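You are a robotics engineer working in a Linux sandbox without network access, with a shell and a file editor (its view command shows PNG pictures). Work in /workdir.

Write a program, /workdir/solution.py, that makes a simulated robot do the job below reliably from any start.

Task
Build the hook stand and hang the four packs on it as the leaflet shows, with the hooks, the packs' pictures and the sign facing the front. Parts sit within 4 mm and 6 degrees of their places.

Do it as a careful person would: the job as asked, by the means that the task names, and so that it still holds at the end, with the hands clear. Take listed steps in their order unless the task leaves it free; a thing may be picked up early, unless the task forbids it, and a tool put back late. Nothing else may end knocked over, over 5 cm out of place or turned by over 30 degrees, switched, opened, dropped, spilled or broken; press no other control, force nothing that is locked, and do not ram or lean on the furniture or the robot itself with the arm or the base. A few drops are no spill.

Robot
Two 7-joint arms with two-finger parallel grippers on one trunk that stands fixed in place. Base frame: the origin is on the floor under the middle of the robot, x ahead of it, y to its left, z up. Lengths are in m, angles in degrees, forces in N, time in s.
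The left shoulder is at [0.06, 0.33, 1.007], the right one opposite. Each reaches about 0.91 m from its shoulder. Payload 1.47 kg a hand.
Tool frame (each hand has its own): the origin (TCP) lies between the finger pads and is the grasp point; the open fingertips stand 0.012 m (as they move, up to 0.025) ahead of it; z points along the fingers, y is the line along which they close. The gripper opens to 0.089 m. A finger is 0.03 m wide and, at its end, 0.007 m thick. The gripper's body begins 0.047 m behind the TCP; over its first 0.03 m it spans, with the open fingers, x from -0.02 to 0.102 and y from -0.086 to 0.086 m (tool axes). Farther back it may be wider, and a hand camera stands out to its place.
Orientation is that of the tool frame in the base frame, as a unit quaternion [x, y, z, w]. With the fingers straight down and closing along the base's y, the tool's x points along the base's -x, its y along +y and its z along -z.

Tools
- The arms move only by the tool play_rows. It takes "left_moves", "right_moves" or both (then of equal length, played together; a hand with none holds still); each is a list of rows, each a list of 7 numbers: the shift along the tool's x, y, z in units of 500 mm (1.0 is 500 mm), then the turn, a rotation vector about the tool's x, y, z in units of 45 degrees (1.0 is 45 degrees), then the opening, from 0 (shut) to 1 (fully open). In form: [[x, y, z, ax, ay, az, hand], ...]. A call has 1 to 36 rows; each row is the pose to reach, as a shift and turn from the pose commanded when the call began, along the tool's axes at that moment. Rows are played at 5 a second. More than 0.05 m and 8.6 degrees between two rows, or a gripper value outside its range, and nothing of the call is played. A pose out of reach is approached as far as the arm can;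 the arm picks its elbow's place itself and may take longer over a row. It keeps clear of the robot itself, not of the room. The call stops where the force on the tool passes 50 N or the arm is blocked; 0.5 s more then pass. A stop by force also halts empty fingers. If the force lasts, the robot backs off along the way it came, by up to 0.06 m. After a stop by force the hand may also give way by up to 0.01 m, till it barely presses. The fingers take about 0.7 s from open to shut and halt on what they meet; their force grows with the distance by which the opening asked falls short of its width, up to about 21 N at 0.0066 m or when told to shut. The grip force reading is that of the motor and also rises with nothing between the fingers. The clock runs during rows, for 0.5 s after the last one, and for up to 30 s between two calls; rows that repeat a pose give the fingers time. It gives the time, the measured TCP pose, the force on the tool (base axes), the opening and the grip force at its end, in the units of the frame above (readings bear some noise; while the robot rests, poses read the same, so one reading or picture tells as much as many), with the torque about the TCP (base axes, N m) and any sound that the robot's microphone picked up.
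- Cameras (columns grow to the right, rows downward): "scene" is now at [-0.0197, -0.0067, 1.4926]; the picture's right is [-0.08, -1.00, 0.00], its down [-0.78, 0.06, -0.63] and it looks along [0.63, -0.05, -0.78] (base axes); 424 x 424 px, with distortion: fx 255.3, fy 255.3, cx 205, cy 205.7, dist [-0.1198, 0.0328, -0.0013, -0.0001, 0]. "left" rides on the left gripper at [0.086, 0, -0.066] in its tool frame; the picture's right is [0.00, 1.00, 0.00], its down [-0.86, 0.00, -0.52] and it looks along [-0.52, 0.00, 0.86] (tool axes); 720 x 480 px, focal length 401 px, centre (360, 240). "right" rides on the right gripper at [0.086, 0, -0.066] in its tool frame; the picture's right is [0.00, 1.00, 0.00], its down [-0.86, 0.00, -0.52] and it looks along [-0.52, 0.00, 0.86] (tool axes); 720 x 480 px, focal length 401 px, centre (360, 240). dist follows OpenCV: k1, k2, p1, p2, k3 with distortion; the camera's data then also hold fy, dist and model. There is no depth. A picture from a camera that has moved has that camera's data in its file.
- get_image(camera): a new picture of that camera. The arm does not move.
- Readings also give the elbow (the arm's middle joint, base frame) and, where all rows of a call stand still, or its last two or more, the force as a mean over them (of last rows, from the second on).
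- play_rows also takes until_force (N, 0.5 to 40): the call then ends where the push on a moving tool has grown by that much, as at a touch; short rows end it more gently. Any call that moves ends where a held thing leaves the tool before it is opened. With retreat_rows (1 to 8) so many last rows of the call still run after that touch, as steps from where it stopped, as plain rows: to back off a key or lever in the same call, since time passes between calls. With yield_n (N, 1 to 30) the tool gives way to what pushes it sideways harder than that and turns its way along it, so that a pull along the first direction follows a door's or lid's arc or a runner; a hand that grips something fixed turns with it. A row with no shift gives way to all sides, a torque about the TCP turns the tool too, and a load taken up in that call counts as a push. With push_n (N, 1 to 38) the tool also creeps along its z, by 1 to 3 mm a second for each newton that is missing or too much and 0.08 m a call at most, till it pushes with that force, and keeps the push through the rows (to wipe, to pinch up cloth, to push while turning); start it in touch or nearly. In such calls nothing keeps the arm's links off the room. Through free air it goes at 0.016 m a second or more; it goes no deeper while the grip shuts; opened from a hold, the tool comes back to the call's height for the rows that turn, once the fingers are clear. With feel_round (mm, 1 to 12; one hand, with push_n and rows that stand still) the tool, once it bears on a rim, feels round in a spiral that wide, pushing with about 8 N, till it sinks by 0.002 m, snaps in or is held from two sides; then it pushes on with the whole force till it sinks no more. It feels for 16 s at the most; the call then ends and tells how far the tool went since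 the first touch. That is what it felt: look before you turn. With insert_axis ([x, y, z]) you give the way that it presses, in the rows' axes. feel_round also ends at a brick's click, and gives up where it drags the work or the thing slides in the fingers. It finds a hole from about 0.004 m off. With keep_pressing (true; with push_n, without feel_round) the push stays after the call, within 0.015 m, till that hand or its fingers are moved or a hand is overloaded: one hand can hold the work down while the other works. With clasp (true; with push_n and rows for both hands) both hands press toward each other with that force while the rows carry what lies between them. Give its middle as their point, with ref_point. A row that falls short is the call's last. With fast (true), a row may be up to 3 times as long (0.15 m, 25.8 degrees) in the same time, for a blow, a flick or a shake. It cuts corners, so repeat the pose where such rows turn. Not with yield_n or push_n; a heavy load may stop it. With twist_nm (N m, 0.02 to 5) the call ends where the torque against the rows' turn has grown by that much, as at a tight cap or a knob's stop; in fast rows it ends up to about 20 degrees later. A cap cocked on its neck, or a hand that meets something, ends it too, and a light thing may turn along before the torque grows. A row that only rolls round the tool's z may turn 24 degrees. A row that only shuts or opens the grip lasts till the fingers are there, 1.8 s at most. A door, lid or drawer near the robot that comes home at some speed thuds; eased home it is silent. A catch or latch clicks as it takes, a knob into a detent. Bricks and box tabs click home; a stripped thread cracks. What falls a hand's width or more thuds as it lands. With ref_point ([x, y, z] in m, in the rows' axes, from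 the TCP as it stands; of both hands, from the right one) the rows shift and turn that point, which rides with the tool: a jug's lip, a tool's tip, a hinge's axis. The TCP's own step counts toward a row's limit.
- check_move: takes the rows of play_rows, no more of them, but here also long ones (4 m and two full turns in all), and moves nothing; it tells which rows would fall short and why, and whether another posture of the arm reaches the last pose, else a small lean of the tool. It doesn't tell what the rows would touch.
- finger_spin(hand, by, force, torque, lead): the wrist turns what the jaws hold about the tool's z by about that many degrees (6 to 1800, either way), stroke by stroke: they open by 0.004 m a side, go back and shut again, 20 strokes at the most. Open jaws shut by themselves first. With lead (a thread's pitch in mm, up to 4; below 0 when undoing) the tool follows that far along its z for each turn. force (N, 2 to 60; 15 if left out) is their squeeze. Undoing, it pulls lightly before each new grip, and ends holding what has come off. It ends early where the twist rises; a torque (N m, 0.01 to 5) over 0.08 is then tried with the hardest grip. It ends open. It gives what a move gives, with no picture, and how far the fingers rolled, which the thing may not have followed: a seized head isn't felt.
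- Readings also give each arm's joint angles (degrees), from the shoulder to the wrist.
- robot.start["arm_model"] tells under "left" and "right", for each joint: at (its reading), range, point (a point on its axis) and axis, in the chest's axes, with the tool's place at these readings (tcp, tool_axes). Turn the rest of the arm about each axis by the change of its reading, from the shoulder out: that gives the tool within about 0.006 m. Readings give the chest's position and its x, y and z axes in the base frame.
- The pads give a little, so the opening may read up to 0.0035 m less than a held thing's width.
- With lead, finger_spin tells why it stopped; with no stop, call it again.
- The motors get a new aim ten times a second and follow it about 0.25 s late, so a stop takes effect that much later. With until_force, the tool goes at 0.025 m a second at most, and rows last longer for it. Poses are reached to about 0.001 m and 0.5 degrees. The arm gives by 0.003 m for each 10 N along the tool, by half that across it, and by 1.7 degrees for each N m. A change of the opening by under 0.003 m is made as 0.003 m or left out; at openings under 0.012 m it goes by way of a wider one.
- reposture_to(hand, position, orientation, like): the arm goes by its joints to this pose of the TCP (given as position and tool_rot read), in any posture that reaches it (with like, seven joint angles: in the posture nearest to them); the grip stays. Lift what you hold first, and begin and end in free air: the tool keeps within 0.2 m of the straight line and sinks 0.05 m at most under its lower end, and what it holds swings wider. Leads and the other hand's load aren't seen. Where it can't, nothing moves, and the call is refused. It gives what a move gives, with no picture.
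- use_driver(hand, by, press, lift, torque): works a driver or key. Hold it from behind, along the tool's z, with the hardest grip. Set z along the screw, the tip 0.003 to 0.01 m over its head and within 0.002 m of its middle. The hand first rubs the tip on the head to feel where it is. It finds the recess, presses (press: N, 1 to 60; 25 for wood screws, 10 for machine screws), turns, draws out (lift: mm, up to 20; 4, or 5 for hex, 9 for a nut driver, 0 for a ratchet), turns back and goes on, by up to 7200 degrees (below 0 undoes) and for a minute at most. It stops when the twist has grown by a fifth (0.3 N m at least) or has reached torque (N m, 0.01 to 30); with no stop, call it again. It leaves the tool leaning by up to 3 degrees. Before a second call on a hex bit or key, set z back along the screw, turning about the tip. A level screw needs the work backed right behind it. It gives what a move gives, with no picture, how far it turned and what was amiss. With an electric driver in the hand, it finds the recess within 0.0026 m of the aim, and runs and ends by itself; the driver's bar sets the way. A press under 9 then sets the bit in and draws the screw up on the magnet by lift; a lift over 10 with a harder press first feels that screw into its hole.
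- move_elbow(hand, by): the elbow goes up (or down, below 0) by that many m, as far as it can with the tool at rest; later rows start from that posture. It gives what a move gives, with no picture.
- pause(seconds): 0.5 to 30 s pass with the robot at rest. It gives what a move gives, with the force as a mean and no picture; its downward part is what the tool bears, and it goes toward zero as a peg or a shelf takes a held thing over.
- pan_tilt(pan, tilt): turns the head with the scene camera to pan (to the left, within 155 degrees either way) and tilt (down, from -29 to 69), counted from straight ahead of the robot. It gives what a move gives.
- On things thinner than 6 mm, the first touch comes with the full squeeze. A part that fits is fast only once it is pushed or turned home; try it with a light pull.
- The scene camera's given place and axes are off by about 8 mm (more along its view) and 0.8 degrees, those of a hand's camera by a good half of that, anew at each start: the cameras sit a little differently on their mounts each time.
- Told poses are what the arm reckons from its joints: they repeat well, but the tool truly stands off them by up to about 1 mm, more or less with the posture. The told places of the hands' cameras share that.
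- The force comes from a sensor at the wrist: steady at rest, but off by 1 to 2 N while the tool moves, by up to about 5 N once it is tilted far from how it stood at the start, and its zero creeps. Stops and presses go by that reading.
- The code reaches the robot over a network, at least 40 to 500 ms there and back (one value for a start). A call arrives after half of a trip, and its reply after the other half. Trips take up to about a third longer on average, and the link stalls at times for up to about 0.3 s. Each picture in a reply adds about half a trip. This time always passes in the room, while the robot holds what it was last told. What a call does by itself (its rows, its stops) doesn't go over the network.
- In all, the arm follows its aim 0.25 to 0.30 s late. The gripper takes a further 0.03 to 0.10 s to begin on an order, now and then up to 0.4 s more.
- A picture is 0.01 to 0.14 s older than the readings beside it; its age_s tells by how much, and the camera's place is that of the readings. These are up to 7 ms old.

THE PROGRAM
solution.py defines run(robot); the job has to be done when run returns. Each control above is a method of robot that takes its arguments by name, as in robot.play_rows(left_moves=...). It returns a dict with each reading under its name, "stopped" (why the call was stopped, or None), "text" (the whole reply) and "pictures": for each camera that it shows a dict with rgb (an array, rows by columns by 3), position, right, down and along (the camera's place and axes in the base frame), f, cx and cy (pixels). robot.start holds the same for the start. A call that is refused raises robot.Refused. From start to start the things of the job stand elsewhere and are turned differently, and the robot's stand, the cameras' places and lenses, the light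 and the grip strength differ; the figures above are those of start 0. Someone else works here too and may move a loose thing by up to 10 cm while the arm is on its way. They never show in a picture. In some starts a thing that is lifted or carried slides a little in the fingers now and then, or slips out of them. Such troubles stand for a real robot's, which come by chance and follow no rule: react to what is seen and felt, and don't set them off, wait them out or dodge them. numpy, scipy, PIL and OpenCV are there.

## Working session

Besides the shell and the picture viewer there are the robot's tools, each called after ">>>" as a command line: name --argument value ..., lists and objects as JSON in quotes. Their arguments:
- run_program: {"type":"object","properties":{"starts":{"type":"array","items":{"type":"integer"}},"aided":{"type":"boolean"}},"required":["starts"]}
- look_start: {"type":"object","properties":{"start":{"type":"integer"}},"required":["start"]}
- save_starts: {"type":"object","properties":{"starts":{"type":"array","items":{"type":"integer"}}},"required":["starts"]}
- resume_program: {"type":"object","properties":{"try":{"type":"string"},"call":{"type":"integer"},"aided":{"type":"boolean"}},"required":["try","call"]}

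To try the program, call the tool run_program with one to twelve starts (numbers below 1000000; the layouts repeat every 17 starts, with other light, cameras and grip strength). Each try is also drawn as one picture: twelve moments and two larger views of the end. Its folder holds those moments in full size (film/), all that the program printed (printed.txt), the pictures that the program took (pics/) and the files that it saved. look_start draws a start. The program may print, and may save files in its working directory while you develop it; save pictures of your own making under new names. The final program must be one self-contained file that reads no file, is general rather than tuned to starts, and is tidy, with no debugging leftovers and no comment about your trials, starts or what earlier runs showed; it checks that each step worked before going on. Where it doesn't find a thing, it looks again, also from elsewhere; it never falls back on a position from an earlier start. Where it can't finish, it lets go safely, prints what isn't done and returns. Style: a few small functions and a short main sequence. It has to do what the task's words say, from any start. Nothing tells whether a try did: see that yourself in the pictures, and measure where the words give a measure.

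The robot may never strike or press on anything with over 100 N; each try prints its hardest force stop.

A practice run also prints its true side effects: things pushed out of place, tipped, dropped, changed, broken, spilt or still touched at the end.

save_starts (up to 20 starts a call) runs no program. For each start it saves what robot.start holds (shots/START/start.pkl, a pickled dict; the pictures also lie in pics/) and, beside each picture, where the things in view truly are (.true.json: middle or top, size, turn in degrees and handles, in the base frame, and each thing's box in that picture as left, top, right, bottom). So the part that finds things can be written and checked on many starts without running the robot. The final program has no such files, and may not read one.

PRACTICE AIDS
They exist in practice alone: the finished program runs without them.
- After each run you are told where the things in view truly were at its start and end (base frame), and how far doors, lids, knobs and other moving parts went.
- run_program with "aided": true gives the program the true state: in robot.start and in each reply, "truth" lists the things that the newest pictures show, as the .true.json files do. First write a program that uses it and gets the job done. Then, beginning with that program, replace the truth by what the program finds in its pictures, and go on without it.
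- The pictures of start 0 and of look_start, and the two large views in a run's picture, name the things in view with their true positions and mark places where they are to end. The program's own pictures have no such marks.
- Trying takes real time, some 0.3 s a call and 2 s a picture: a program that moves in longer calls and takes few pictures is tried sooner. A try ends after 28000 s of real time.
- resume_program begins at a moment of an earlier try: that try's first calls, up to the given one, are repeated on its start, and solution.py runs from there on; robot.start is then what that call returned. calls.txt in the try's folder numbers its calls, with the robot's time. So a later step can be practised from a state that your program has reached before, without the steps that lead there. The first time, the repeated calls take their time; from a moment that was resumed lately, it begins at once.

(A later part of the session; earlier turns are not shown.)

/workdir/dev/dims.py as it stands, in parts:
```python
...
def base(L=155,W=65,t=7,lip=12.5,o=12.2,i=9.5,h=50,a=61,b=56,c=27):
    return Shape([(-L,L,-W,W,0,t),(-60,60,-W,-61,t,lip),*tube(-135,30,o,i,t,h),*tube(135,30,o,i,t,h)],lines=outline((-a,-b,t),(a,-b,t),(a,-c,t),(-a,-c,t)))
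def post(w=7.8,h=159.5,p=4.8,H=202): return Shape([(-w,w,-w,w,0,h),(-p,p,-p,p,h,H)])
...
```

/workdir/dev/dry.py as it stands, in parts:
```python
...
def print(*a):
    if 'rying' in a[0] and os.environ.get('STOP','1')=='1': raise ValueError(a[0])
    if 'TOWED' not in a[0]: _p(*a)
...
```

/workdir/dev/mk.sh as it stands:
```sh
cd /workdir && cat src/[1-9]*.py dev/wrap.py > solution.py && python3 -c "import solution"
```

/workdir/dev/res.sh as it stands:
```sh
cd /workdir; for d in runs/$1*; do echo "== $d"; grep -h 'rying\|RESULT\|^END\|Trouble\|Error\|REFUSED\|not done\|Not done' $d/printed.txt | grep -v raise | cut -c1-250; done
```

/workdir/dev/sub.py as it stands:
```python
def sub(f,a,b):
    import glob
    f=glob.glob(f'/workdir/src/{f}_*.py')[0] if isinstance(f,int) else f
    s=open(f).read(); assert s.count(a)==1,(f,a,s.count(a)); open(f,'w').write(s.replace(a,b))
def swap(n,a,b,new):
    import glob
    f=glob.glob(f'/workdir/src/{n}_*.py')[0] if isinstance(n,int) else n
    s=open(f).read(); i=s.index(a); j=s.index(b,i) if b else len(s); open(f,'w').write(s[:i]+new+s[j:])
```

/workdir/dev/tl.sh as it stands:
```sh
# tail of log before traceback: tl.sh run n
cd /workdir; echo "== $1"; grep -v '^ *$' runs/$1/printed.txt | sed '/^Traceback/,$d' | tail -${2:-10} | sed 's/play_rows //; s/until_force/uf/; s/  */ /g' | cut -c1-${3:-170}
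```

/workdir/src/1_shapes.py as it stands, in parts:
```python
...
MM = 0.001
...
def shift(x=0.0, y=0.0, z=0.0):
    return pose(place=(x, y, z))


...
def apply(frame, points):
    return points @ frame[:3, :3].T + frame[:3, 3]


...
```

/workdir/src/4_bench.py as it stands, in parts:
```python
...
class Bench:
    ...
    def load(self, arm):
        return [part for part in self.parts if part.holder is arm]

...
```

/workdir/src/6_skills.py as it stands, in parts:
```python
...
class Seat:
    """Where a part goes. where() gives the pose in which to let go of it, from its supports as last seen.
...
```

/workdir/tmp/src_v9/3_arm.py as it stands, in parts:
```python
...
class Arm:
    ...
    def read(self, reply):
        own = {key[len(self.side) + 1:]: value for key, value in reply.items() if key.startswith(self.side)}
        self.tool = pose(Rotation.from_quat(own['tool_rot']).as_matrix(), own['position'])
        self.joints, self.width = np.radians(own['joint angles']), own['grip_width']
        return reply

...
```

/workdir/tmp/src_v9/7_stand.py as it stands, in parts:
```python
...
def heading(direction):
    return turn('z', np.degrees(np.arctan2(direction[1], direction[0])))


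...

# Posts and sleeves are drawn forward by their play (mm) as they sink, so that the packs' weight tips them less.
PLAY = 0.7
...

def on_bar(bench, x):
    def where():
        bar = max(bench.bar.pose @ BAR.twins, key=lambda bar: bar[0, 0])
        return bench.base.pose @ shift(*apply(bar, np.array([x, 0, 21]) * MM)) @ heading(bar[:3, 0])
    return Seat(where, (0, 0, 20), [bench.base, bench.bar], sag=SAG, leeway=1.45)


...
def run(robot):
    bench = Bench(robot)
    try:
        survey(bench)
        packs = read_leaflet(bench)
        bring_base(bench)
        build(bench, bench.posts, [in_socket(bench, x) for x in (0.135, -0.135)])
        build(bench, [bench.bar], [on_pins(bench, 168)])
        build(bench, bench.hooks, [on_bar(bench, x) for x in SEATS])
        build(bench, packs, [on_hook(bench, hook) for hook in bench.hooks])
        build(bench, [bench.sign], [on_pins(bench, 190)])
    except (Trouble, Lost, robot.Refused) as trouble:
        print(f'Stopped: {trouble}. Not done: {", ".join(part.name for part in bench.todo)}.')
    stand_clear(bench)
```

>>> resume_program --try "027_start103" --call 549 --aided true

```text
start 103: the program ran to its end; ended at 985 s after 77 calls; force stops 0; side effects: none; picture: runs/028_start103/film.png
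truly, at the start (base frame, m): stand base middle [0.672, 0.102, 0.765], turned -67.0 degrees; stand post middle [0.629, 0.533, 0.853], turned -68.0 degrees; stand post middle [0.663, 0.45, 0.853], turned -68.0 degrees; cross bar middle [0.516, 0.104, 0.753], turned -94.0 degrees; display hook middle [0.522, 0.519, 0.78], turned -68.0 degrees; display hook middle [0.54, 0.474, 0.78], turned -68.0 degrees; display hook middle [0.558, 0.43, 0.78], turned -68.0 degrees; display hook middle [0.576, 0.385, 0.78], turned -68.0 degrees; hair tie pack middle [0.527, -0.164, 0.788], turned -85.0 degrees; dental floss pack middle [0.744, -0.161, 0.788], turned -128.0 degrees; plaster pack middle [0.627, -0.137, 0.788], turned 34.0 degrees; lip balm pack middle [0.644, -0.292, 0.788], turned -47.0 degrees; offer sign middle [0.457, 0.033, 0.769], turned 91.0 degrees
truly, at the end (base frame, m): stand base middle [0.62, 0.149, 0.765], turned -54.0 degrees; stand post middle [0.564, 0.275, 0.849], turned 126.0 degrees; stand post middle [0.724, 0.058, 0.849], turned -54.0 degrees; cross bar middle [0.643, 0.166, 0.921], turned -54.0 degrees; display hook middle [0.678, 0.068, 0.918], turned -54.0 degrees; display hook middle [0.639, 0.121, 0.918], turned -54.0 degrees; display hook middle [0.599, 0.174, 0.918], turned -54.0 degrees; display hook middle [0.561, 0.227, 0.918], turned -54.0 degrees; hair tie pack middle [0.555, 0.223, 0.874], turned -54.0 degrees; dental floss pack middle [0.596, 0.171, 0.874], turned -53.0 degrees; plaster pack middle [0.635, 0.119, 0.874], turned -54.0 degrees; lip balm pack middle [0.674, 0.064, 0.874], turned -54.0 degrees; offer sign middle [0.642, 0.165, 0.959], turned -54.0 degrees
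```

```bash
cd /workdir && sh dev/tl.sh 028_start103 40 200
```

```text
== 028_start103
#550 PLAN sign left w 28 at [143. -21.3 14. ] tilt -0 cam [-1. 0. -0.] cost 1.0 cpu 8
 v554 fit sign moved [ 0. -0.1 0.6][-0. -0.1 -0. ] agree 0.94 err [-0.2 -0.4 -0.7] yaw -0.1 tilt 104.5/104 
 #556 left {'uf': 5} f [0. 0.2 0. ] w 42.0 T [-1. 2. -4.] 
 #558 left {'uf': 10} f [ 0. 0.1 -0.6] w 28.1 T [10. 2. -5.] 
#559 PLAN sign right w 4 at [-0. 0. 48.6] tilt -0 cam [-1. 0. -0.] cost 0.0 cpu 8
 v564 fit sign* moved [ 0.7 -1.6 1.2][0. 0.4 0.2] agree 0.93 err [ 0. -0.2 0.6] yaw 0.1 tilt 44.6/44 
 #566 right {'uf': 5} f [0.3 0.2 0.2] w 17.5 T [-6. 6. -3.] 
 #570 right {'uf': 10} f [-0.1 -0.2 -0.3] w 4.0 T [ 0. 3. -3.] 
 #573 right {'uf': 4} f [ 0.1 -0.1 2.4] w 4.0 T [-4. 4. -3.] 
 v577 fit sign moved [ 0.1 -0.7 0. ][-0. -0. -0.1] agree 0.87 err [0.5 0.3 0. ] yaw -0.1 tilt 0.0/0 
 v584 fit post 1 moved [-0.4 -0.2 -1.1][-0.1 0.1 0.6] agree 0.88 err [-0.5 -0.4 -2. ] yaw 0.6 tilt 0.3/0 
 v590 fit post 2 moved [0.8 0.7 0.2][ 0.1 -0.3 0.1] agree 0.82 err [-0.6 -0.1 -0.6] yaw -0.0 tilt 0.3/0 
#590 PLAN sign left w 4 at [-1.1 0. 48.5] tilt -10 cam [-1. 0. -0.2] cost 0.0 cpu 13
 v596 fit sign moved [-1.1 1.5 -0.1][0. 0. 0.] agree 0.94 err [-0.3 -1.4 -0.1] yaw -0.0 tilt 0.0/0 
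 #598 left {'uf': 5} f [0. 0.3 0. ] w 18.4 T [-1. -1. 0.] 
 #600 left {'uf': 10} f [-0.2 0.3 -0.8] w 4.0 T [-2. -4. -2.] 
 v604 fit post 1 moved [-0. -0. -0.][ 0. -0. -0.] agree 0.04 err [-0.5 -0.4 -2. ] yaw 0.6 tilt 0.3/0 UNSEEN
 v604 fit post 2 moved [0. 0. 0.][-0. 0. -0.] agree 0.00 err [-0.6 -0.1 -0.6] yaw -0.0 tilt 0.3/0 UNSEEN
 v607 best sign 1 0.40 [ 645.4 164.6 1012.9] err [ 0.4 -0.4 7.9] yaw -0.1 tilt 0.5/0 cpu 14
 v607 best sign 1 0.89 [ 645.6 164.4 1004.7] err [ 0.6 -0.6 -0.3] yaw -0.2 tilt 0.2/0 cpu 15
 v607 track sign* moved [ 2.4 0.2 -9.1][ 0.1 -0.2 -0.2] agree 0.89 err [ 0.6 -0.6 -0.3] yaw -0.2 tilt 0.2/0 [-0.8 -1.1 0.7][-0. 0.1 0.3]
 #608 left {'uf': 8} f [-0.2 0.1 -0.6] w 4.0 T [ 3. -5. 0.] 
 v610 fit post 1 moved [0. 0. 0.][ 0. 0. -0.] agree 0.00 err [-0.5 -0.4 -2. ] yaw 0.6 tilt 0.3/0 UNSEEN
 v610 fit post 2 moved [0. 0. 0.][ 0. -0. 0.] agree 0.00 err [-0.6 -0.1 -0.6] yaw -0.0 tilt 0.3/0 UNSEEN
 v612 track sign* moved [-0.2 -0. -0.2][0. 0. 0.1] agree 0.87 err [-0.1 -0.1 -0.2] yaw -0.6 tilt 0.1/0 [-0.7 -0.8 0.8][0. 0.1 0.2]
 #613 left {'uf': 8} f [-0.1 0.3 -0.6] w 4.0 T [-2. -5. -1.] 
 #614 left {'uf': 5} f [0.3 0.4 2.3] w 4.0 T [ 9. 0. -5.] 
 v616 fit post 1 moved [ 0. -0. 0.][ 0. -0. -0.] agree 0.00 err [-0.5 -0.4 -2. ] yaw 0.6 tilt 0.3/0 UNSEEN
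 v616 fit post 2 moved [-0. -0. 0.][ 0. -0. -0.] agree 0.00 err [-0.6 -0.1 -0.6] yaw -0.0 tilt 0.3/1 UNSEEN
 v618 track sign* moved [ 0.4 0.1 -0.5][ 0.1 -0.1 -0.1] agree 0.89 err [ 0.4 -0.5 -0.8] yaw -0.7 tilt 0.3/0 [ 0.6 -2.5 0.6][-0.2 -0.1 -0.1]
 misfit sign 1.1 0.4deg [ 0.4 0.8 -0.8]
 v622 fit sign moved [-0.3 0.6 -0.1][ 0.1 0.3 -0.4] agree 0.56 err [ 1.1 0.8 -0.1] yaw 0.1 tilt 0.4/4 
 misfit sign 0.6 0.5deg [-0.3 0.6 -0.1]
 misfit sign 0.6 0.5deg [-0.3 0.6 -0.1]
RESULT BAD post 0,0,0/0/1 post 0,0,0/0/0 bar 0,-1,0/0/4 hook 1,-1,-2/0/6 hook 0,-2,-2/0/6 hook 1,-1,-2/0/6 hook 1,-1,-2/0/6 pack 1,0,-2/0/1 pack 1,2,-2/1/1 pack 0,2,-2/0/1 pack 1,1,-2/0/1 sign 0,-3,0/
END calls 624 real 115 cpu 16
```

View /workdir/runs/028_start103/film.png

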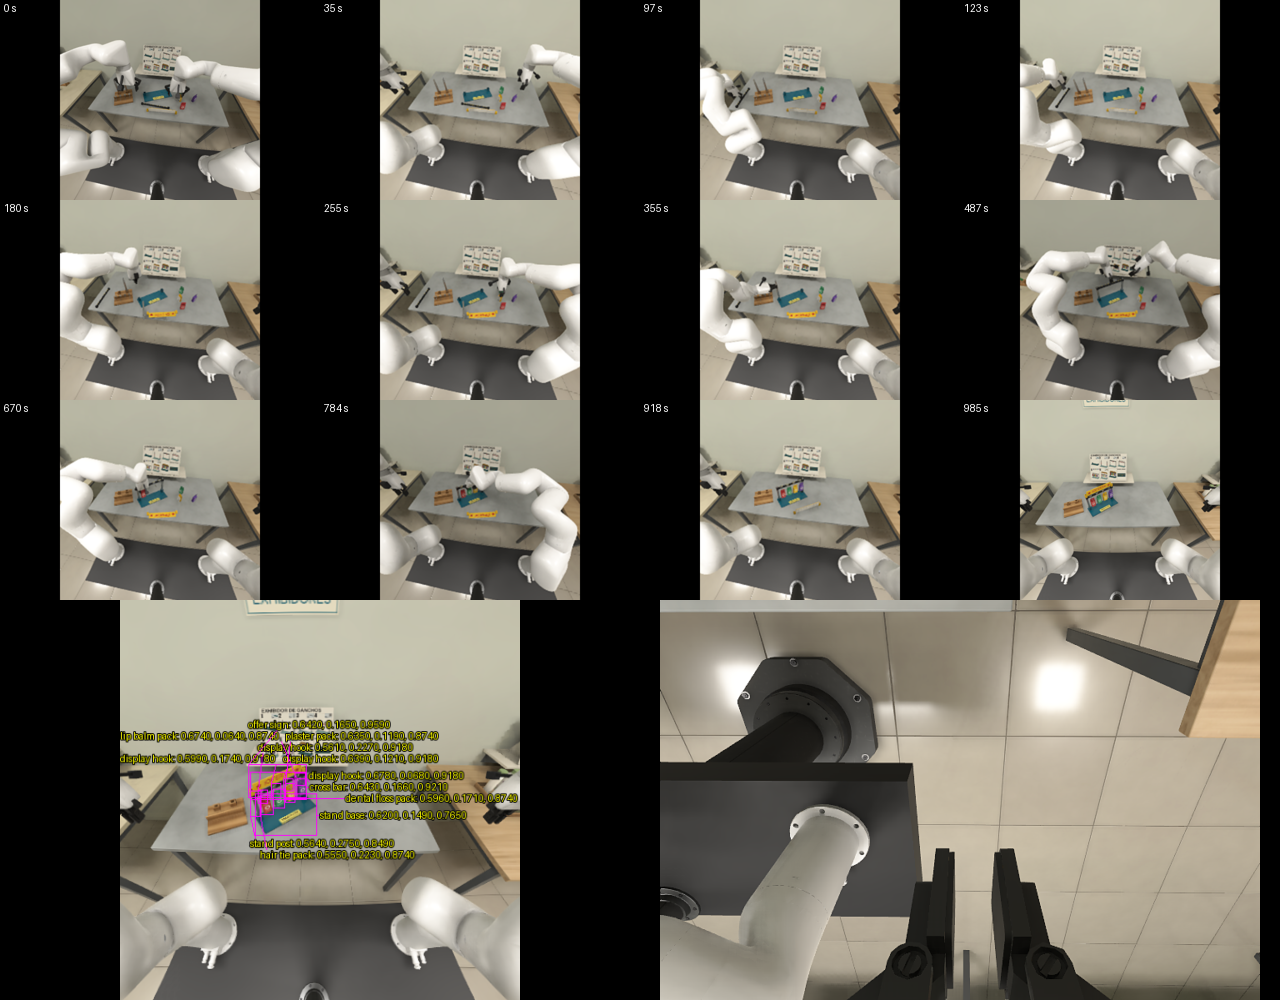

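```bash
cd /workdir && cat > tmp/st2.py <<'E'
import glob,re,numpy as np
for f in sorted(glob.glob('runs/02[567]_start*/printed.txt')):
    L=open(f).read().splitlines(); W={}; name=None; z5=None
    for l in L:
        m=re.match(r'#(\d+) PLAN (\w+)',l)
        if m: name=m.group(2); z5=None; got=False
        m=re.match(r"\s+#\d+ play_rows \w+ \{'until_force': (\d+)\} f \[(.*?)\]",l)
        if m and name:
            z=float(m.group(2).split()[2])
            if m.group(1)=='5' and z5 is None: z5=z
            if m.group(1)=='10' and not got and z5 is not None: W.setdefault(name,[]).append(z5-z); got=True
    r=[l for l in L if 'RESULT' in l]
    t=re.findall(r'(\w+) \S+/(\d+)',r[0]) if r else []
    print(f.split('/')[1],' '.join('%s %.1f'%(k[:3],np.median(W[k])) for k in('red','green','yellow','purple','cross','sign','hook','post') if k in W),' '.join(a[0]+b for a,b in t))
E
python3 tmp/st2.py
```

```text
025_start22 red 0.8 gre -0.3 yel 0.3 pur 0.2 cro 1.4 sig 0.6 hoo 0.7 pos 0.9 p1 p1 b2 h4 h4 h4 h4 p1 p1 p1 p1 s2
025_start24 red 0.3 gre 0.6 yel 0.4 pur 0.6 cro 1.2 sig 0.6 hoo 0.2 pos 0.9 p0 p0 b2 h5 h5 h5 h5 p1 p0 p1 p0 s2
025_start34 red 0.1 gre 0.2 yel 0.4 pur 0.6 cro 0.8 sig 0.9 hoo 0.6 pos 1.1 p1 p1 b3 h5 h5 h5 h5 p1 p0 p0 p0 s3
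025_start35 red 0.6 gre 0.0 yel 0.3 pur 0.6 cro 1.1 hoo 0.4 pos 1.0 p0 p0 b2 h4 h4 h5 h5 p1 p1 p0 p1 s0
025_start36 red 0.2 gre 0.3 yel 0.2 pur 0.4 cro 1.4 sig 0.8 hoo 0.5 pos 0.9 p1 p0 b1 h4 h4 h4 h4 p1 p1 p1 p1 s1
025_start37 red 0.5 yel 0.4 cro 1.1 sig 0.5 hoo 0.3 pos 0.9 p0 p0 b0 h90 h90 h90 h90 p0 p0 p0 p0 s0
025_start38 red 0.2 gre 0.4 yel 0.4 pur 0.6 cro 1.2 sig 0.6 hoo 0.2 pos 0.9 p1 p1 b1 h4 h4 h4 h4 p1 p1 p1 p1 s1
025_start40 red 0.4 gre 0.4 yel -0.1 pur 0.4 cro 1.0 sig 0.7 hoo 0.4 pos 0.9 p1 p1 b2 h5 h5 h5 h5 p0 p0 p0 p0 s2
025_start44 red 0.2 gre 0.6 yel 0.2 pur 0.5 cro 1.1 sig 0.7 hoo 0.4 pos 1.2 p1 p0 b2 h4 h4 h4 h4 p1 p1 p1 p1 s2
025_start45 cro 0.9 hoo 0.2 pos 0.9 p0 p0 b0 h3 h1 h3 h1 p0 p0 p0 p0 s0
025_start48 red 0.3 gre 0.7 yel 0.1 pur 0.3 cro 1.5 sig 0.7 hoo 0.3 pos 0.8 p0 p0 b1 h4 h4 h4 h4 p1 p1 p1 p1 s1
025_start50 red 0.3 gre 0.4 yel 0.4 pur 0.7 cro 1.3 sig 0.6 hoo 0.4 pos 1.1 p1 p0 b2 h4 h4 h4 h4 p1 p1 p1 p1 s2
026_start51 red 0.3 gre 0.3 yel 0.3 pur 0.3 cro 1.1 sig 0.6 hoo 0.1 pos 1.0 p1 p0 b2 h5 h5 h5 h5 p1 p0 p0 p0 s2
026_start52 red 0.6 gre 0.0 yel 0.3 pur 0.3 cro 1.2 sig 0.7 hoo 0.2 pos 0.8 p0 p0 b3 h6 h6 h6 h6 p1 p1 p1 p1 s3
026_start54 red 0.1 gre 0.6 yel 0.2 pur 0.5 cro 1.0 sig 1.1 hoo 0.2 pos 1.0 p0 p0 b1 h4 h4 h4 h4 p1 p1 p1 p1 s1
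026_start56 red 0.9 gre 0.4 yel 0.5 pur -0.1 cro 1.2 sig 0.9 hoo 0.4 pos 1.0 p1 p1 b1 h4 h4 h4 h4 p1 p1 p1 p1 s1
026_start58 red 0.3 gre 0.0 yel 0.5 pur 0.6 cro 1.3 sig 0.6 hoo 0.4 pos 1.0 p1 p0 b2 h4 h4 h4 h4 p1 p1 p1 p1 s2
026_start59 red 0.6 gre 0.7 yel 0.5 pur 0.6 cro 1.4 sig 0.7 hoo 0.6 pos 1.1 p1 p1 b2 h4 h4 h4 h4 p1 p1 p1 p1 s2
026_start60 cro 1.4 hoo 0.2 pos 0.8 p0 p0 b0 h3 h3 h3 h3 p0 p0 p0 p0 s0
026_start62 red 0.2 gre 0.3 yel 0.2 pur 0.3 cro 1.3 sig 0.5 hoo 0.3 pos 0.6 p0 p1 b4 h6 h6 h6 h6 p1 p1 p1 p1 s4
026_start63 red -0.3 gre 0.4 yel 0.2 pur 0.4 cro 1.2 sig 0.8 hoo 0.3 pos 1.0 p1 p1 b2 h4 h4 h4 h4 p1 p1 p1 p1 s2
026_start64 red 0.5 gre 0.2 yel 0.4 pur 0.1 cro 1.1 sig 0.8 hoo 0.5 pos 1.1 p1 p0 b2 h5 h5 h5 h5 p2 p0 p0 p2 s2
026_start66 red 0.3 gre 0.3 yel 0.4 pur 0.3 cro 1.4 sig 0.7 hoo 0.2 pos 0.7 p1 p1 b3 h5 h5 h5 h5 p0 p0 p0 p0 s3
026_start67 red -0.1 gre 0.3 yel -0.1 pur 0.7 cro 1.4 sig 0.6 hoo 0.3 pos 0.9 p0 p1 b2 h4 h5 h5 h5 p1 p1 p0 p0 s2
027_start100 red 0.4 gre 0.7 yel 0.4 pur 0.3 cro 1.6 sig 0.4 hoo 0.7 pos 0.9 
027_start101 red 0.3 gre 0.3 yel 0.3 pur 0.7 cro 1.2 sig 0.7 hoo 0.5 pos 0.8 
027_start102 red 0.7 gre 0.6 yel 0.3 pur -0.1 cro 1.4 sig 0.6 hoo 0.5 pos 1.0 
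027_start103 red 0.4 gre 0.1 yel 0.4 pur 0.6 cro 1.4 hoo 0.6 pos 0.8 
027_start104 red 0.2 gre 0.5 yel -0.2 pur 0.3 cro 1.1 sig 0.5 hoo 0.4 pos 1.2 
027_start105 red 0.5 gre 0.4 yel 0.2 pur 0.4 cro 1.1 sig 0.8 hoo 0.4 pos 0.8 
027_start106 red 0.6 gre 0.5 yel 0.2 pur 0.5 cro 1.3 sig 0.8 hoo 0.4 pos 0.7 
027_start107 red 0.3 gre 0.5 yel 0.4 pur 0.3 cro 1.0 sig 1.0 hoo 0.5 pos 0.9 
027_start108 red 0.3 gre 0.6 yel 0.8 pur -0.3 cro 1.5 sig 1.1 hoo 0.1 pos 0.7 
027_start109 red -0.1 gre 0.1 yel 0.1 pur 0.4 cro 1.0 sig 0.8 hoo 0.4 pos 1.2 
027_start110 red 0.3 gre 0.6 yel 0.8 pur 0.2 cro 1.4 sig 0.8 hoo 0.2 pos 1.1 
027_start111 red 0.1 gre 0.1 yel 0.2 pur 0.2 cro 1.2 sig 0.7 hoo 0.4 pos 1.0 
```

```bash
cd /workdir && cat > tmp/st3.py <<'E'
import glob,re,pickle,sys,numpy as np
for r in sys.argv[1:]:
    d='runs/'+r; P=[(int(m.group(1)),m.group(2)) for m in re.finditer(r'#(\d+) PLAN (\w+)',open(d+'/printed.txt').read())]
    T={int(l.split()[0]):float(l.split()[1]) for l in open(d+'/calls.txt') if l[0].isdigit()}
    out=[];last=None
    for f in sorted(glob.glob(d+'/v*.pkl')):
        n=int(f[-7:-4]); cur=[p for p in P if p[0]<n]
        if not cur or not any(p[1]=='hook' for p in cur): continue
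        t=pickle.load(open(f,'rb'))['truth']; b=[x for x in t if x['name']=='cross bar']
        if cur[-1]!=last: out.append(' %s@%d:'%(cur[-1][1][:3],T[n])); last=cur[-1]
        if b: out.append(str(int(b[0]['tilt'])))
    print(r,''.join(out))
E
python3 tmp/st3.py 026_start52 026_start62 026_start66 026_start54 026_start56 026_start51 026_start64 026_start58 026_start63 026_start67
```

```text
026_start52  hoo@315:00000 hoo@354:00000 hoo@391:00000 hoo@426:00000 red@466:00000 pur@506:00002 yel@544:22223 gre@584:333333333 sig@645:33333003
026_start62  hoo@249:00000 hoo@288:00000 hoo@331:00000 hoo@373:00000 pur@417:00001 yel@457:1111010000000000000000 yel@603:000000000000000000 yel@727:00003 gre@768:33334 red@811:444444444 sig@867:44444104
026_start66  hoo@400:00000 hoo@440:00000 hoo@482:00000 hoo@521:00000 red@563:00000 yel@596:00002 gre@634:22222 pur@673:222233333 sig@732:33333113
026_start54  hoo@466:00000 hoo@502:00000 hoo@536:00000 hoo@571:00000 red@608:00000 yel@645:00000 gre@685:00001 pur@720:111111111 sig@777:11111001
026_start56  hoo@475:00000 hoo@512:00000 hoo@548:00000 hoo@591:000 hoo@627:00000 yel@666:00000 gre@705:00000 red@743:00002 pur@776:222222222 sig@827:22222111
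026_start51  hoo@991:00000 hoo@1032:00000 hoo@1074:00000 hoo@1116:00000 red@1158:000200000 gre@1227:00002 yel@1267:22222222 yel@1341:22222222 yel@1410:222 yel@1450:22222 pur@1487:222222222 sig@1544:222222222112
026_start64  hoo@432:00000 hoo@465:00000 hoo@501:00000 hoo@538:00000 red@578:00000 gre@618:00002 yel@657:22222 pur@693:222222222 sig@747:22222002
026_start58  hoo@439:00000 hoo@472:00000 hoo@509:00000 hoo@547:00000 yel@588:00000 gre@628:00001 pur@667:11112 red@707:222222222 sig@765:22222222222112
026_start63  hoo@340:00000 hoo@371:00000 hoo@406:00001 hoo@442:11111 yel@484:11111 gre@529:11111 red@577:11112 pur@625:222222222 sig@684:22222112
026_start67  hoo@346:00000 hoo@386:00000 hoo@428:00000 hoo@471:00000 yel@517:00000 gre@562:00001 pur@599:11112 red@642:222222222 sig@709:22222112
```

```bash
cd /workdir && for r in 026_start52 026_start66 026_start54 027_start103; do echo == $r; grep -v '^ *$' runs/$r/printed.txt | sed 's/play_rows //; s/until_force/uf/; s/  */ /g' | sed '/PLAN hook/,$d' | tail -22 | grep -v UNSEEN | tail -9| cut -c1-130; done; grep -c "uf\|'until_force': 5.*stopped" runs/027_start103/printed.txt;  grep "'until_force': .*stopped" runs/027_start103/printed.txt | cut -c1-150
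```

```text
== 026_start52
 #167 left {'uf': 8} f [-0.1 -0.2 -1.2] w 8.0 T [ 4. -1. 1.] 
 #168 left {'uf': 5} f [-0.2 -0.3 2.2] w 8.0 T [-10. -13. -4.] 
 v172 best cross bar 1 0.75 [644.3 166.5 922.1] err [-0.7 -0.5 1.1] yaw -0.6 tilt 0.0/0 cpu 34
 v172 best cross bar 1 0.75 [644.3 166.5 922.1] err [-0.7 -0.5 1.1] yaw -0.6 tilt 0.0/0 cpu 35
 v172 track cross bar* moved [ 0.3 0. -0.1][ 0. -0.2 -0.1] agree 0.75 err [-0.7 -0.5 1.1] yaw -0.6 tilt 0.0/0 [ 0.7 0.8 -0.2][-0.1
 misfit cross bar 0.9 0.2deg [0.3 0.5 0.7]
 v176 fit cross bar moved [-0.8 -0.6 0.1][-0.1 -0.2 0.2] agree 0.70 err [-0.3 -0.9 0.5] yaw 0.5 tilt 0.2/0 
 misfit cross bar 1.1 0.4deg [0.8 0.6 0.1]
 misfit cross bar 1.1 0.4deg [0.8 0.6 0.1]
== 026_start66
 #204 left {'uf': 8} f [-0.1 0.1 -0.7] w 8.1 T [-2. -3. 1.] 
 #205 left {'uf': 5} f [-0.5 0.6 2.5] w 8.1 T [-9. -3. -1.] 
 v209 best cross bar 1 0.69 [495.5 -68.9 921.9] err [-0.5 0.1 0.9] yaw 0.2 tilt 0.1/0 cpu 37
 v209 best cross bar 1 0.70 [495.5 -68.9 921.9] err [-0.5 0.1 0.9] yaw 0.2 tilt 0.2/0 cpu 38
 v209 track cross bar* moved [-0.1 -0.1 -0.2][-0. -0.1 -0.1] agree 0.69 err [-0.5 0.1 0.9] yaw 0.2 tilt 0.1/0 [0.6 1.2 1.1][ 0.1 -
 misfit cross bar 0.6 0.1deg [0.1 0.5 0.4]
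 v213 fit cross bar moved [-0. -0.7 0.4][0.1 0.4 0.1] agree 0.83 err [-0.7 -0. 0.8] yaw 0.3 tilt 0.4/0 
 misfit cross bar 0.8 0.4deg [0. 0.7 0.4]
 misfit cross bar 0.8 0.4deg [0. 0.7 0.4]
== 026_start54
 #258 left {'uf': 8} f [-0.3 -0.1 -0.8] w 8.0 T [ 1. -3. 0.] 
 #259 left {'uf': 5} f [-0.8 0. 3.1] w 8.0 T [-2. 8. 1.] 
 v263 best cross bar 1 0.80 [497.7 -26.6 921.9] err [-0.3 -0.6 0.9] yaw 0.2 tilt 0.2/0 cpu 58
 v263 best cross bar 1 0.79 [497.7 -26.6 922. ] err [-0.3 -0.6 1. ] yaw 0.2 tilt 0.2/0 cpu 58
 v263 track cross bar* moved [-0.3 -0.1 0.1][-0. -0.1 0. ] agree 0.80 err [-0.3 -0.6 0.9] yaw 0.2 tilt 0.2/0 [0.6 0.7 0.2][ 0.1 -0
 misfit cross bar 0.7 0.3deg [ 0.4 -0.5 0. ]
 v267 fit cross bar moved [-0.9 -0.2 0.1][-0.1 -0.1 0. ] agree 0.85 err [ 0. -0.1 1. ] yaw 0.4 tilt 0.2/0 
 misfit cross bar 1.0 0.2deg [0.9 0.2 0.1]
 misfit cross bar 1.0 0.2deg [0.9 0.2 0.1]
== 027_start103
 v279 best cross bar 1 0.82 [642.7 167.6 921. ] cpu 85
 v279 best cross bar 1 0.82 [642.7 167.7 920.9] cpu 86
 v279 track cross bar* moved [ 0.2 -0.1 -0.1][-0. 0. -0.2] agree 0.82 [2.2 0. 2.7][ 0. 0. -0.]
 misfit cross bar 0.7 0.4deg [0.1 0.6 0.5]
#283 LOCATE cross bar
 v292 best cross bar 2 0.76 [643.5 167.4 919.8] cpu 89
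 #292 located, moved [-0.7 -0.9 -0.7][ 1.2 -0.1 -0.1] 
 misfit cross bar 1.5 1.2deg [ 0.7 0.9 -0.7]
 misfit cross bar 1.5 1.2deg [ 0.7 0.9 -0.7]
0
```

```bash
cd /workdir && cat > tmp/e.py <<'E'
exec(open('dev/sub.py').read())
swap(7,"# Posts and sleeves are drawn","def on_bar(",'''# Posts and sleeves are drawn forward (mm) as they sink: with no play left behind them, the packs tip them less.
def in_socket(bench, x, drawn=0.7):
    return Seat(lambda: bench.base.pose @ shift(x, 0.03 - drawn * MM, 0.008), (0, drawn, 42), [bench.base], engaged=25)


def on_pins(bench, height, drawn):
    def where():
        a, b = sorted((apply(post.pose, np.array([0, 0, 0.2])) for post in bench.posts), key=itemgetter(0))
        return bench.base.pose @ shift(*(a + b)[:2] / 2, height * MM) @ heading(b - a) @ shift(y=-drawn * MM)
    return Seat(where, (0, drawn, 210 - height), bench.posts, hover=35, sag=shift(y=(drawn - 0.7) * MM))


''')
sub(7,"on_pins(bench, 168)","on_pins(bench, 168, drawn=2.2)")
sub(7,"on_pins(bench, 190)","on_pins(bench, 190, drawn=0.3)")
E
python3 tmp/e.py && sh dev/mk.sh
```

```text
(no output)
```

>>> run_program --starts '[52,62,103,66]' --aided true

```text
start 52: the program ran to its end; ended at 789 s after 469 calls; force stops 0; side effects: none; picture: runs/029_start52/film.png
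truly, at the start (base frame, m): stand base middle [0.672, 0.102, 0.765], turned -67.0 degrees; stand post middle [0.629, 0.533, 0.853], turned -68.0 degrees; stand post middle [0.663, 0.45, 0.853], turned -68.0 degrees; cross bar middle [0.516, 0.104, 0.753], turned -94.0 degrees; display hook middle [0.522, 0.519, 0.78], turned -68.0 degrees; display hook middle [0.54, 0.474, 0.78], turned -68.0 degrees; display hook middle [0.558, 0.43, 0.78], turned -68.0 degrees; display hook middle [0.576, 0.385, 0.78], turned -68.0 degrees; hair tie pack middle [0.527, -0.164, 0.788], turned -85.0 degrees; dental floss pack middle [0.744, -0.161, 0.788], turned -128.0 degrees; plaster pack middle [0.627, -0.137, 0.788], turned 34.0 degrees; lip balm pack middle [0.644, -0.292, 0.788], turned -47.0 degrees; offer sign middle [0.457, 0.033, 0.769], turned 91.0 degrees; parts board middle [0.591, 0.469, 0.765], turned -68.0 degrees
truly, at the end (base frame, m): stand base middle [0.619, 0.149, 0.765], turned -54.0 degrees; stand post middle [0.563, 0.275, 0.849], turned -54.0 degrees; stand post middle [0.723, 0.058, 0.849], turned -54.0 degrees; cross bar middle [0.642, 0.166, 0.921], turned 126.0 degrees; display hook middle [0.676, 0.069, 0.919], turned -54.0 degrees; display hook middle [0.637, 0.122, 0.919], turned -54.0 degrees; display hook middle [0.599, 0.174, 0.919], turned -54.0 degrees; display hook middle [0.559, 0.227, 0.919], turned -54.0 degrees; hair tie pack middle [0.553, 0.222, 0.874], turned -53.0 degrees; dental floss pack middle [0.594, 0.171, 0.874], turned -55.0 degrees; plaster pack middle [0.632, 0.119, 0.874], turned -54.0 degrees; lip balm pack middle [0.671, 0.065, 0.874], turned -54.0 degrees; offer sign middle [0.641, 0.166, 0.959], turned -53.0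 degrees

start 62: the program ran to its end; ended at 640 s after 401 calls; force stops 0; side effects: none; picture: runs/029_start62/film.png
truly, at the start (base frame, m): stand base middle [0.575, -0.044, 0.765], turned -98.0 degrees; stand post middle [0.673, 0.314, 0.853], turned -90.0 degrees; stand post middle [0.674, 0.224, 0.853], turned -90.0 degrees; cross bar middle [0.444, 0.025, 0.753], turned -91.0 degrees; display hook middle [0.568, 0.341, 0.78], turned -90.0 degrees; display hook middle [0.568, 0.293, 0.78], turned -90.0 degrees; display hook middle [0.569, 0.245, 0.78], turned -90.0 degrees; display hook middle [0.569, 0.197, 0.78], turned -90.0 degrees; hair tie pack middle [0.457, -0.39, 0.788], turned -101.0 degrees; dental floss pack middle [0.572, -0.29, 0.788], turned 130.0 degrees; plaster pack middle [0.407, -0.261, 0.788], turned -135.0 degrees; lip balm pack middle [0.635, -0.297, 0.788], turned -83.0 degrees; offer sign middle [0.374, 0.022, 0.769], turned -85.0 degrees; parts board middle [0.614, 0.269, 0.765], turned -90.0 degrees
truly, at the end (base frame, m): stand base middle [0.575, -0.044, 0.765], turned -98.0 degrees; stand post middle [0.622, 0.086, 0.849], turned -97.0 degrees; stand post middle [0.587, -0.182, 0.849], turned -97.0 degrees; cross bar middle [0.603, -0.048, 0.921], turned -97.0 degrees; display hook middle [0.56, -0.142, 0.919], turned -97.0 degrees; display hook middle [0.569, -0.077, 0.919], turned -97.0 degrees; display hook middle [0.578, -0.011, 0.919], turned -97.0 degrees; display hook middle [0.586, 0.054, 0.919], turned -97.0 degrees; hair tie pack middle [0.582, 0.055, 0.874], turned -98.0 degrees; dental floss pack middle [0.571, -0.011, 0.874], turned -97.0 degrees; plaster pack middle [0.565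, -0.076, 0.874], turned -97.0 degrees; lip balm pack middle [0.555, -0.142, 0.874], turned -97.0 degrees; offer sign middle [0.603, -0.048, 0.959], turned -97.0 degrees

start 103: the program ran to its end; ended at 702 s after 462 calls; force stops 0; side effects: none; picture: runs/029_start103/film.png
truly, at the start (base frame, m): stand base middle [0.672, 0.102, 0.765], turned -67.0 degrees; stand post middle [0.629, 0.533, 0.853], turned -68.0 degrees; stand post middle [0.663, 0.45, 0.853], turned -68.0 degrees; cross bar middle [0.516, 0.104, 0.753], turned -94.0 degrees; display hook middle [0.522, 0.519, 0.78], turned -68.0 degrees; display hook middle [0.54, 0.474, 0.78], turned -68.0 degrees; display hook middle [0.558, 0.43, 0.78], turned -68.0 degrees; display hook middle [0.576, 0.385, 0.78], turned -68.0 degrees; hair tie pack middle [0.527, -0.164, 0.788], turned -85.0 degrees; dental floss pack middle [0.744, -0.161, 0.788], turned -128.0 degrees; plaster pack middle [0.627, -0.137, 0.788], turned 34.0 degrees; lip balm pack middle [0.644, -0.292, 0.788], turned -47.0 degrees; offer sign middle [0.457, 0.033, 0.769], turned 91.0 degrees
truly, at the end (base frame, m): stand base middle [0.621, 0.149, 0.765], turned -54.0 degrees; stand post middle [0.565, 0.275, 0.849], turned -54.0 degrees; stand post middle [0.724, 0.058, 0.849], turned -54.0 degrees; cross bar middle [0.644, 0.166, 0.921], turned -54.0 degrees; display hook middle [0.678, 0.069, 0.919], turned -54.0 degrees; display hook middle [0.639, 0.122, 0.919], turned -54.0 degrees; display hook middle [0.6, 0.175, 0.919], turned -54.0 degrees; display hook middle [0.561, 0.227, 0.919], turned -54.0 degrees; hair tie pack middle [0.555, 0.222, 0.874], turned -54.0 degrees; dental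 floss pack middle [0.597, 0.172, 0.874], turned -54.0 degrees; plaster pack middle [0.635, 0.119, 0.874], turned -54.0 degrees; lip balm pack middle [0.674, 0.065, 0.874], turned -54.0 degrees; offer sign middle [0.643, 0.165, 0.959], turned -54.0 degrees

start 66: the program ran to its end; ended at 780 s after 464 calls; force stops 0; side effects: none; picture: runs/029_start66/film.png
truly, at the start (base frame, m): stand base middle [0.761, 0.05, 0.765], turned 37.0 degrees; stand post middle [0.726, 0.385, 0.853], turned -87.0 degrees; stand post middle [0.73, 0.295, 0.853], turned -87.0 degrees; cross bar middle [0.541, 0.07, 0.753], turned -85.0 degrees; display hook middle [0.619, 0.407, 0.78], turned -87.0 degrees; display hook middle [0.622, 0.359, 0.78], turned -87.0 degrees; display hook middle [0.624, 0.311, 0.78], turned -87.0 degrees; display hook middle [0.626, 0.263, 0.78], turned -87.0 degrees; hair tie pack middle [0.559, -0.412, 0.788], turned 96.0 degrees; dental floss pack middle [0.727, -0.26, 0.788], turned -77.0 degrees; plaster pack middle [0.676, -0.325, 0.788], turned -82.0 degrees; lip balm pack middle [0.719, -0.409, 0.788], turned -120.0 degrees; offer sign middle [0.45, 0.093, 0.769], turned -76.0 degrees; parts board middle [0.668, 0.337, 0.765], turned -87.0 degrees
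truly, at the end (base frame, m): stand base middle [0.531, -0.077, 0.765], turned 76.0 degrees; stand post middle [0.47, -0.201, 0.849], turned -104.0 degrees; stand post middle [0.534, 0.061, 0.849], turned -104.0 degrees; cross bar middle [0.503, -0.07, 0.921], turned -104.0 degrees; display hook middle [0.556, 0.018, 0.919], turned 76.0 degrees; display hook middle [0.54, -0.046, 0.919], turned 76.0 degrees; display hook middle [0.525, -0.11, 0.919], turned 76.0 degrees; display hook middle [0.509, -0.174, 0.919], turned 76.0 degrees; hair tie pack middle [0.517, -0.176, 0.874], turned 76.0 degrees; dental floss pack middle [0.531, -0.112, 0.874], turned 76.0 degrees; plaster pack middle [0.547, -0.048, 0.874], turned 76.0 degrees; lip balm pack middle [0.56, 0.017, 0.874], turned 76.0 degrees; offer sign middle [0.504, -0.07, 0.959], turned 76.0 degrees
```

```bash
cd /workdir && sh dev/res.sh 029; python3 tmp/st3.py 029_start52 029_start62 029_start66 029_start103; for r in 52 62 66 103; do grep -v '^ *$' runs/029_start$r/printed.txt | sed 's/play_rows //; s/until_force/uf/; s/  */ /g' | sed '/PLAN hook/,$d' | grep "'uf': 5" | tail -1| cut -c1-130; done
```

```text
== runs/029_start103
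Trying again: the stand is not where it was.
RESULT OK post 0,-1,0/0/1 post -1,-1,0/0/1 bar 0,-1,0/0/3 hook 1,-2,-1/0/5 hook 0,-1,-1/0/5 hook -1,-1,-1/0/5 hook -1,-1,-1/0/5 pack 1,-2,-2/0/0 pack 0,2,-2/0/0 pack -1,2,-2/0/0 pack 0,1,-2/0/1 sign 0,-3,0/0/3
END calls 460 real 618 cpu 62
== runs/029_start52
Trying again: the left arm was stopped (left hand): the held thing left the tool; the commanded pose is now the measured one.
RESULT OK post 0,0,0/0/1 post 0,0,0/0/0 bar 0,-1,0/0/2 hook 1,-2,-1/0/4 hook 1,-1,-1/0/4 hook -1,-1,-1/0/4 hook -1,-1,-1/0/4 pack 1,-2,-2/1/1 pack 0,1,-2/-1/1 pack -1,1,-2/0/1 pack -1,0,-2/0/1 sign -1,-2,0/1/2
END calls 467 real 665 cpu 76
== runs/029_start62
RESULT OK post 0,0,0/1/0 post 0,0,0/1/0 bar 0,-2,0/1/2 hook 0,-1,-1/1/4 hook 0,-1,-1/1/4 hook 0,-1,-1/1/4 hook 0,-2,-1/1/4 pack 0,2,-2/0/1 pack 1,0,-2/1/1 pack 0,2,-2/1/1 pack 1,1,-2/1/1 sign 0,-2,0/1/2
END calls 399 real 551 cpu 57
== runs/029_start66
RESULT OK post 0,0,0/0/0 post 0,0,0/0/1 bar 0,-1,0/0/1 hook 0,-1,-1/0/4 hook 0,-2,-1/0/4 hook -1,-1,-1/0/4 hook -1,-1,-1/0/4 pack 0,-2,-2/0/1 pack -1,0,-2/0/1 pack -1,-1,-2/0/1 pack -1,2,-2/0/1 sign 0,-2,0/0/1
END calls 462 real 647 cpu 66
029_start52  hoo@402:00000 hoo@439:00000 hoo@475:00000 hoo@514:00000 red@555:00000 pur@594:00001 yel@632:11112 gre@674:222222222 sig@738:22222112
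029_start62  hoo@249:00000 hoo@286:00000 hoo@328:00000 hoo@366:00011 pur@412:11100 yel@454:00001 gre@492:11112 red@532:222222222 sig@592:22222112
029_start66  hoo@403:00000 hoo@442:00000 hoo@480:00000 hoo@520:00000 red@562:00000 yel@596:00000 gre@635:00002 pur@672:222222222 sig@730:22222111
029_start103  hoo@297:00000 hoo@329:00000 hoo@363:0000000 hoo@409:00000 red@446:00000 pur@484:00022 yel@516:22223 gre@552:333333333 sig@614:33333333333113
 #204 left {'uf': 5} f [0. 1.5 7.5] w 22.0 T [-24. 61. -14.] 
 #135 right {'uf': 5} f [0.3 0. 3.1] w 8.1 T [-4. -4. 0.] 
 #206 left {'uf': 5} f [-0.7 0.1 3. ] w 8.1 T [0. 3. 2.] 
 #169 left {'uf': 5} f [-0.1 1. 2.9] w 7.9 T [-1. 1. 3.] 
```

```bash
cd /workdir && grep -v '^ *$' runs/029_start52/printed.txt | sed 's/play_rows //; s/until_force/uf/; s/  */ /g' | sed '/PLAN hook/,$d' | sed -n '/left the tool/,$p' | grep -v 'UNSEEN\|best' | cut -c1-150 | head -70
```

```text
 #42 reposture_to left {} f [ 0.1 -0.4 1.8] w 0.0 T [6. 2. 0.] stopped (left hand): the held thing left the tool; the commanded pose is now the measur
Trying again: the left arm was stopped (left hand): the held thing left the tool; the commanded pose is now the measured one.
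#43 LOCATE base
 #51 located, moved [-0.1 -0.1 0.1][-0. -0. -0.] err [0.6 0.2 0.8] yaw -0.1 tilt 0.2/0
#51 LOCATE cross bar
 #68 located, moved [ 19.9 -64.2 -194.4][ 9.6 -128.1 -118.7] err [ 0.2 0.4 -0.2] yaw 0.2 tilt 96.2/98
#68 PLAN cross bar left w 20 at [ 0. 18. 11.] tilt 0 cam [1. 0. 0.] cost 1.2 cpu 40
 v72 fit cross bar moved [0.3 0.2 0.2][-0. -0.1 -0. ] agree 0.83 err [ 0. 0.1 -0.1] yaw 0.1 tilt 96.2/98 
 #74 left {'uf': 5} f [ 0.1 -0.3 -0.1] w 34.0 T [7. 2. 1.] 
 #76 left {'uf': 10} f [-0.2 0.1 -1.3] w 22.0 T [-1. -2. 0.] 
 #80 left {'uf': 4} f [0.1 0.4 1.5] w 22.0 T [ 5. 27. -4.] 
 v84 fit cross bar moved [1.7 0. 0.6][-0. -0.1 -0. ] agree 0.69 err [-1.6 -0.1 -0.5] yaw -0.1 tilt 90.0/90 
#84 PLAN base left w 25 at [-135. 30. 52.9] tilt -0 cam [-0. 1. 0.] cost 0.0 cpu 41
 v90 fit base moved [ 0.3 -0.5 0.1][-0. -0. -0.1] agree 0.69 err [ 0.2 -0.3 0.9] yaw -0.1 tilt 0.2/0 
 #92 left {'uf': 5} f [ 0. -0.1 0.1] w 39.1 T [ 3. 1. -1.] 
 #94 left {'uf': 25} f [ 5.2 -6.9 0. ] w 24.3 T [ 1. -22. 11.] 
#96 LOCATE base
 #104 located, moved [-0.7 4.8 0.4][-0. 0. 0.2] err [0.4 0.2 0.4] yaw 0.4 tilt 0.0/0
TOW 0.38 [] []
#104 PLAN post 2 left w 10 at [ -0. -1.2 192.8] tilt 10 cam [-0. 1. 0.2] cost 0.0 cpu 43
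 v108 fit post 2 moved [ 0.6 0.2 -0. ][0. 0.1 0.1] agree 0.85 err [0.7 0.2 0.5] yaw 0.3 tilt 0.2/0 
 #110 left {'uf': 5} f [ 0. -0.1 0. ] w 23.9 T [5. 1. 0.] 
 #112 left {'uf': 10} f [-0.1 -0.2 -0.7] w 10.1 T [4. 0. 0.] 
 v117 fit base moved [ 0.6 -0.2 0.2][-0. -0. 0.] agree 0.83 err [ 0.6 -0.4 0.6] yaw 0.4 tilt 0.0/0 
 v117 track post 2* moved [ 0.1 -0. 0.2][ 0.1 -0. -0. ] agree 0.81 err [ 0. -0.1 0.6] yaw 0.3 tilt 0.2/0 [ 0.1 0.6 -0.3][-0.1 0. 0. ]
 #121 left {'uf': 8} f [-0.1 -0.2 -0.1] w 10.1 T [4. 1. 0.] 
 v123 fit base moved [-0.2 0.1 0.2][-0. 0. 0.] agree 0.90 err [ 0.6 -0.3 0.7] yaw 0.4 tilt 0.0/0 
 v123 track post 2* moved [ 0. -0.1 -0.2][ 0. -0. -0.] agree 0.81 err [-0.3 0. 0. ] yaw 0.3 tilt 0.2/0 [ 0.1 0.7 -0.3][-0.1 0. 0. ]
 #126 left {'uf': 8} f [-0.3 -0.1 -0.3] w 10.1 T [ 3. -2. 0.] 
 #127 left {'uf': 5} f [ 0. -0.3 2.3] w 10.1 T [7. 8. 1.] 
 v129 fit base moved [-0.1 -0.4 0.1][-0. -0. -0.1] agree 0.86 err [ 0.2 -0.4 0.8] yaw 0.4 tilt 0.0/0 
 v129 track post 2* moved [ 0. -0.2 -0. ][-0. -0. -0.] agree 0.79 err [ 0.4 -0.1 0.5] yaw 0.3 tilt 0.2/0 [ 0.2 0.7 -0.3][-0.1 0. 0. ]
 misfit post 2 0.7 0.2deg [ 0. 0.8 -0.4]
 v135 fit post 2 moved [0.2 0.1 0. ][-0.3 -0.1 -0. ] agree 0.91 err [ 0.4 -1. 0.9] yaw 0.4 tilt 0.3/0 
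 misfit post 2 0.7 0.3deg [0.2 0.1 0. ]
 misfit post 2 0.7 0.3deg [0.2 0.1 0. ]
#135 PLAN post 1 left w 10 at [ -3.4 0. 191.9] tilt -30 cam [-0.9 0. -0.5] cost 0.0 cpu 46
 v142 fit post 1 moved [-0.1 -0. -0.1][-0. -0.2 0.1] agree 0.75 err [0.1 1. 0.5] yaw 0.3 tilt 0.2/0 
 #144 left {'uf': 5} f [-0.8 -0.9 -0.5] w 23.9 T [ 10. -12. 9.] 
 #146 left {'uf': 10} f [-0.7 -0.7 -1.5] w 10.1 T [ 6. -9. 7.] 
 v150 track post 1* moved [ 0.1 -0.1 -1.2][-0. 0.4 0. ] agree 0.90 err [-0.5 -0.1 0. ] yaw 0.2 tilt 0.7/1 [-0.1 0.4 -1. ][-0. 0. 0.1]
 #154 left {'uf': 8} f [-0.8 -0.7 -1. ] w 10.1 T [ 8. -12. 8.] 
 v156 track post 1* moved [ 0.3 -0.1 0. ][-0. 0. 0.] agree 0.90 err [-0.1 -0.5 1. ] yaw 0.2 tilt 0.3/0 [-0.2 0.4 -1.3][-0. -0. 0.1]
 #159 left {'uf': 8} f [-0.7 -0.7 -1.2] w 10.1 T [ 8. -10. 7.] 
 #160 left {'uf': 5} f [-0.7 -0.5 0.3] w 10.1 T [ 8. -10. 7.] 
 v162 fit base moved [-1.1 0.3 -0. ][ 0. 0. -0.] agree 0.88 err [-0.2 0.6 0.8] yaw 0.3 tilt 0.0/0 
 v162 track post 1* moved [-1.6 -0.1 -0.1][-0. 0.6 -0. ] agree 0.90 err [-0.1 -0.2 0.5] yaw 0.2 tilt 0.6/0 [ 0.4 0.5 -0.7][-0. 0. 0.1]
 misfit post 1 0.7 0.6deg [-0.4 0.6 -0.3]
 v168 fit post 1 moved [ 0. 0.5 -0.2][ 0. -0.1 -0.9] agree 0.86 err [-0.3 0.6 0.6] yaw -0.6 tilt 0.1/0 
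 misfit post 1 0.6 0.9deg [ 0. 0.5 -0.2]
 misfit post 1 0.6 0.9deg [ 0. 0.5 -0.2]
 v175 fit post 1 moved [ 0.9 0.4 -0.4][0. 0.1 0.5] agree 0.80 err [ 0.6 -0.1 0.1] yaw -0.1 tilt 0.0/0 
 v181 fit post 2 moved [ 0.5 1.1 -0.1][ 0.3 -0. 0. ] agree 0.76 err [ 0.8 -0. 0.7] yaw 0.4 tilt 0.1/0 
#181 PLAN cross bar left w 20 at [ 0. 18. 11.] tilt 0 cam [-1. 0. 0.] cost 1.2 cpu 48
 v185 fit cross bar moved [ 2. 0.2 -0.1][-0. 0.2 0. ] agree 0.74 err [ 0.5 0. -0.3] yaw 0.1 tilt 90.0/90 
 #187 left {'uf': 5} f [-0.6 -0.7 0.1] w 34.0 T [11. -6. 1.] 
 #189 left {'uf': 10} f [ 0. -0.2 -1.1] w 22.0 T [ 3. 1. -1.] 
 v197 track cross bar* moved [-0.4 -1.5 0.1][-0. -0. 0.] agree 0.79 err [ 0.4 -0.1 0.4] yaw 0.1 tilt 0.2/1 [-0.2 1. -0.3][-0. 0.1 0.3]
 #198 left {'uf': 8} f [-0.8 0.7 3.6] w 22.0 T [-42. 58. -16.] 
 v202 track cross bar* moved [0. 0.1 0. ][-0. -0.1 0. ] agree 0.80 err [0.5 0.3 0.4] yaw 0.1 tilt 0.1/1 [-0.2 0.6 -0.2][-0. 0. 0.2]
 #203 left {'uf': 8} f [-1.1 0.3 3.9] w 22.0 T [-45. 61. -14.] 
 #204 left {'uf': 5} f [0. 1.5 7.5] w 22.0 T [-24. 61. -14.] 
 v208 track cross bar* moved [0.6 0.3 0. ][-0. -0. 0.1] agree 0.75 err [-0.1 0.9 0.1] yaw 0.3 tilt 0.2/0 [ 0.4 0.2 -0.2][-0.1 0.1 0.2]
 misfit cross bar 0.5 0.3deg [-0.2 0.2 -0.4]
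 v212 fit cross bar moved [-0.5 -0.1 -0.2][-0. 0.3 0.2] agree 0.82 err [-0.6 -0.7 0.3] yaw 0.4 tilt 0.3/0 
 misfit cross bar 1.7 0.4deg [ 0.5 1.6 -0.2]
 misfit cross bar 0.5 0.4deg [ 0.5 0.1 -0.2]
```

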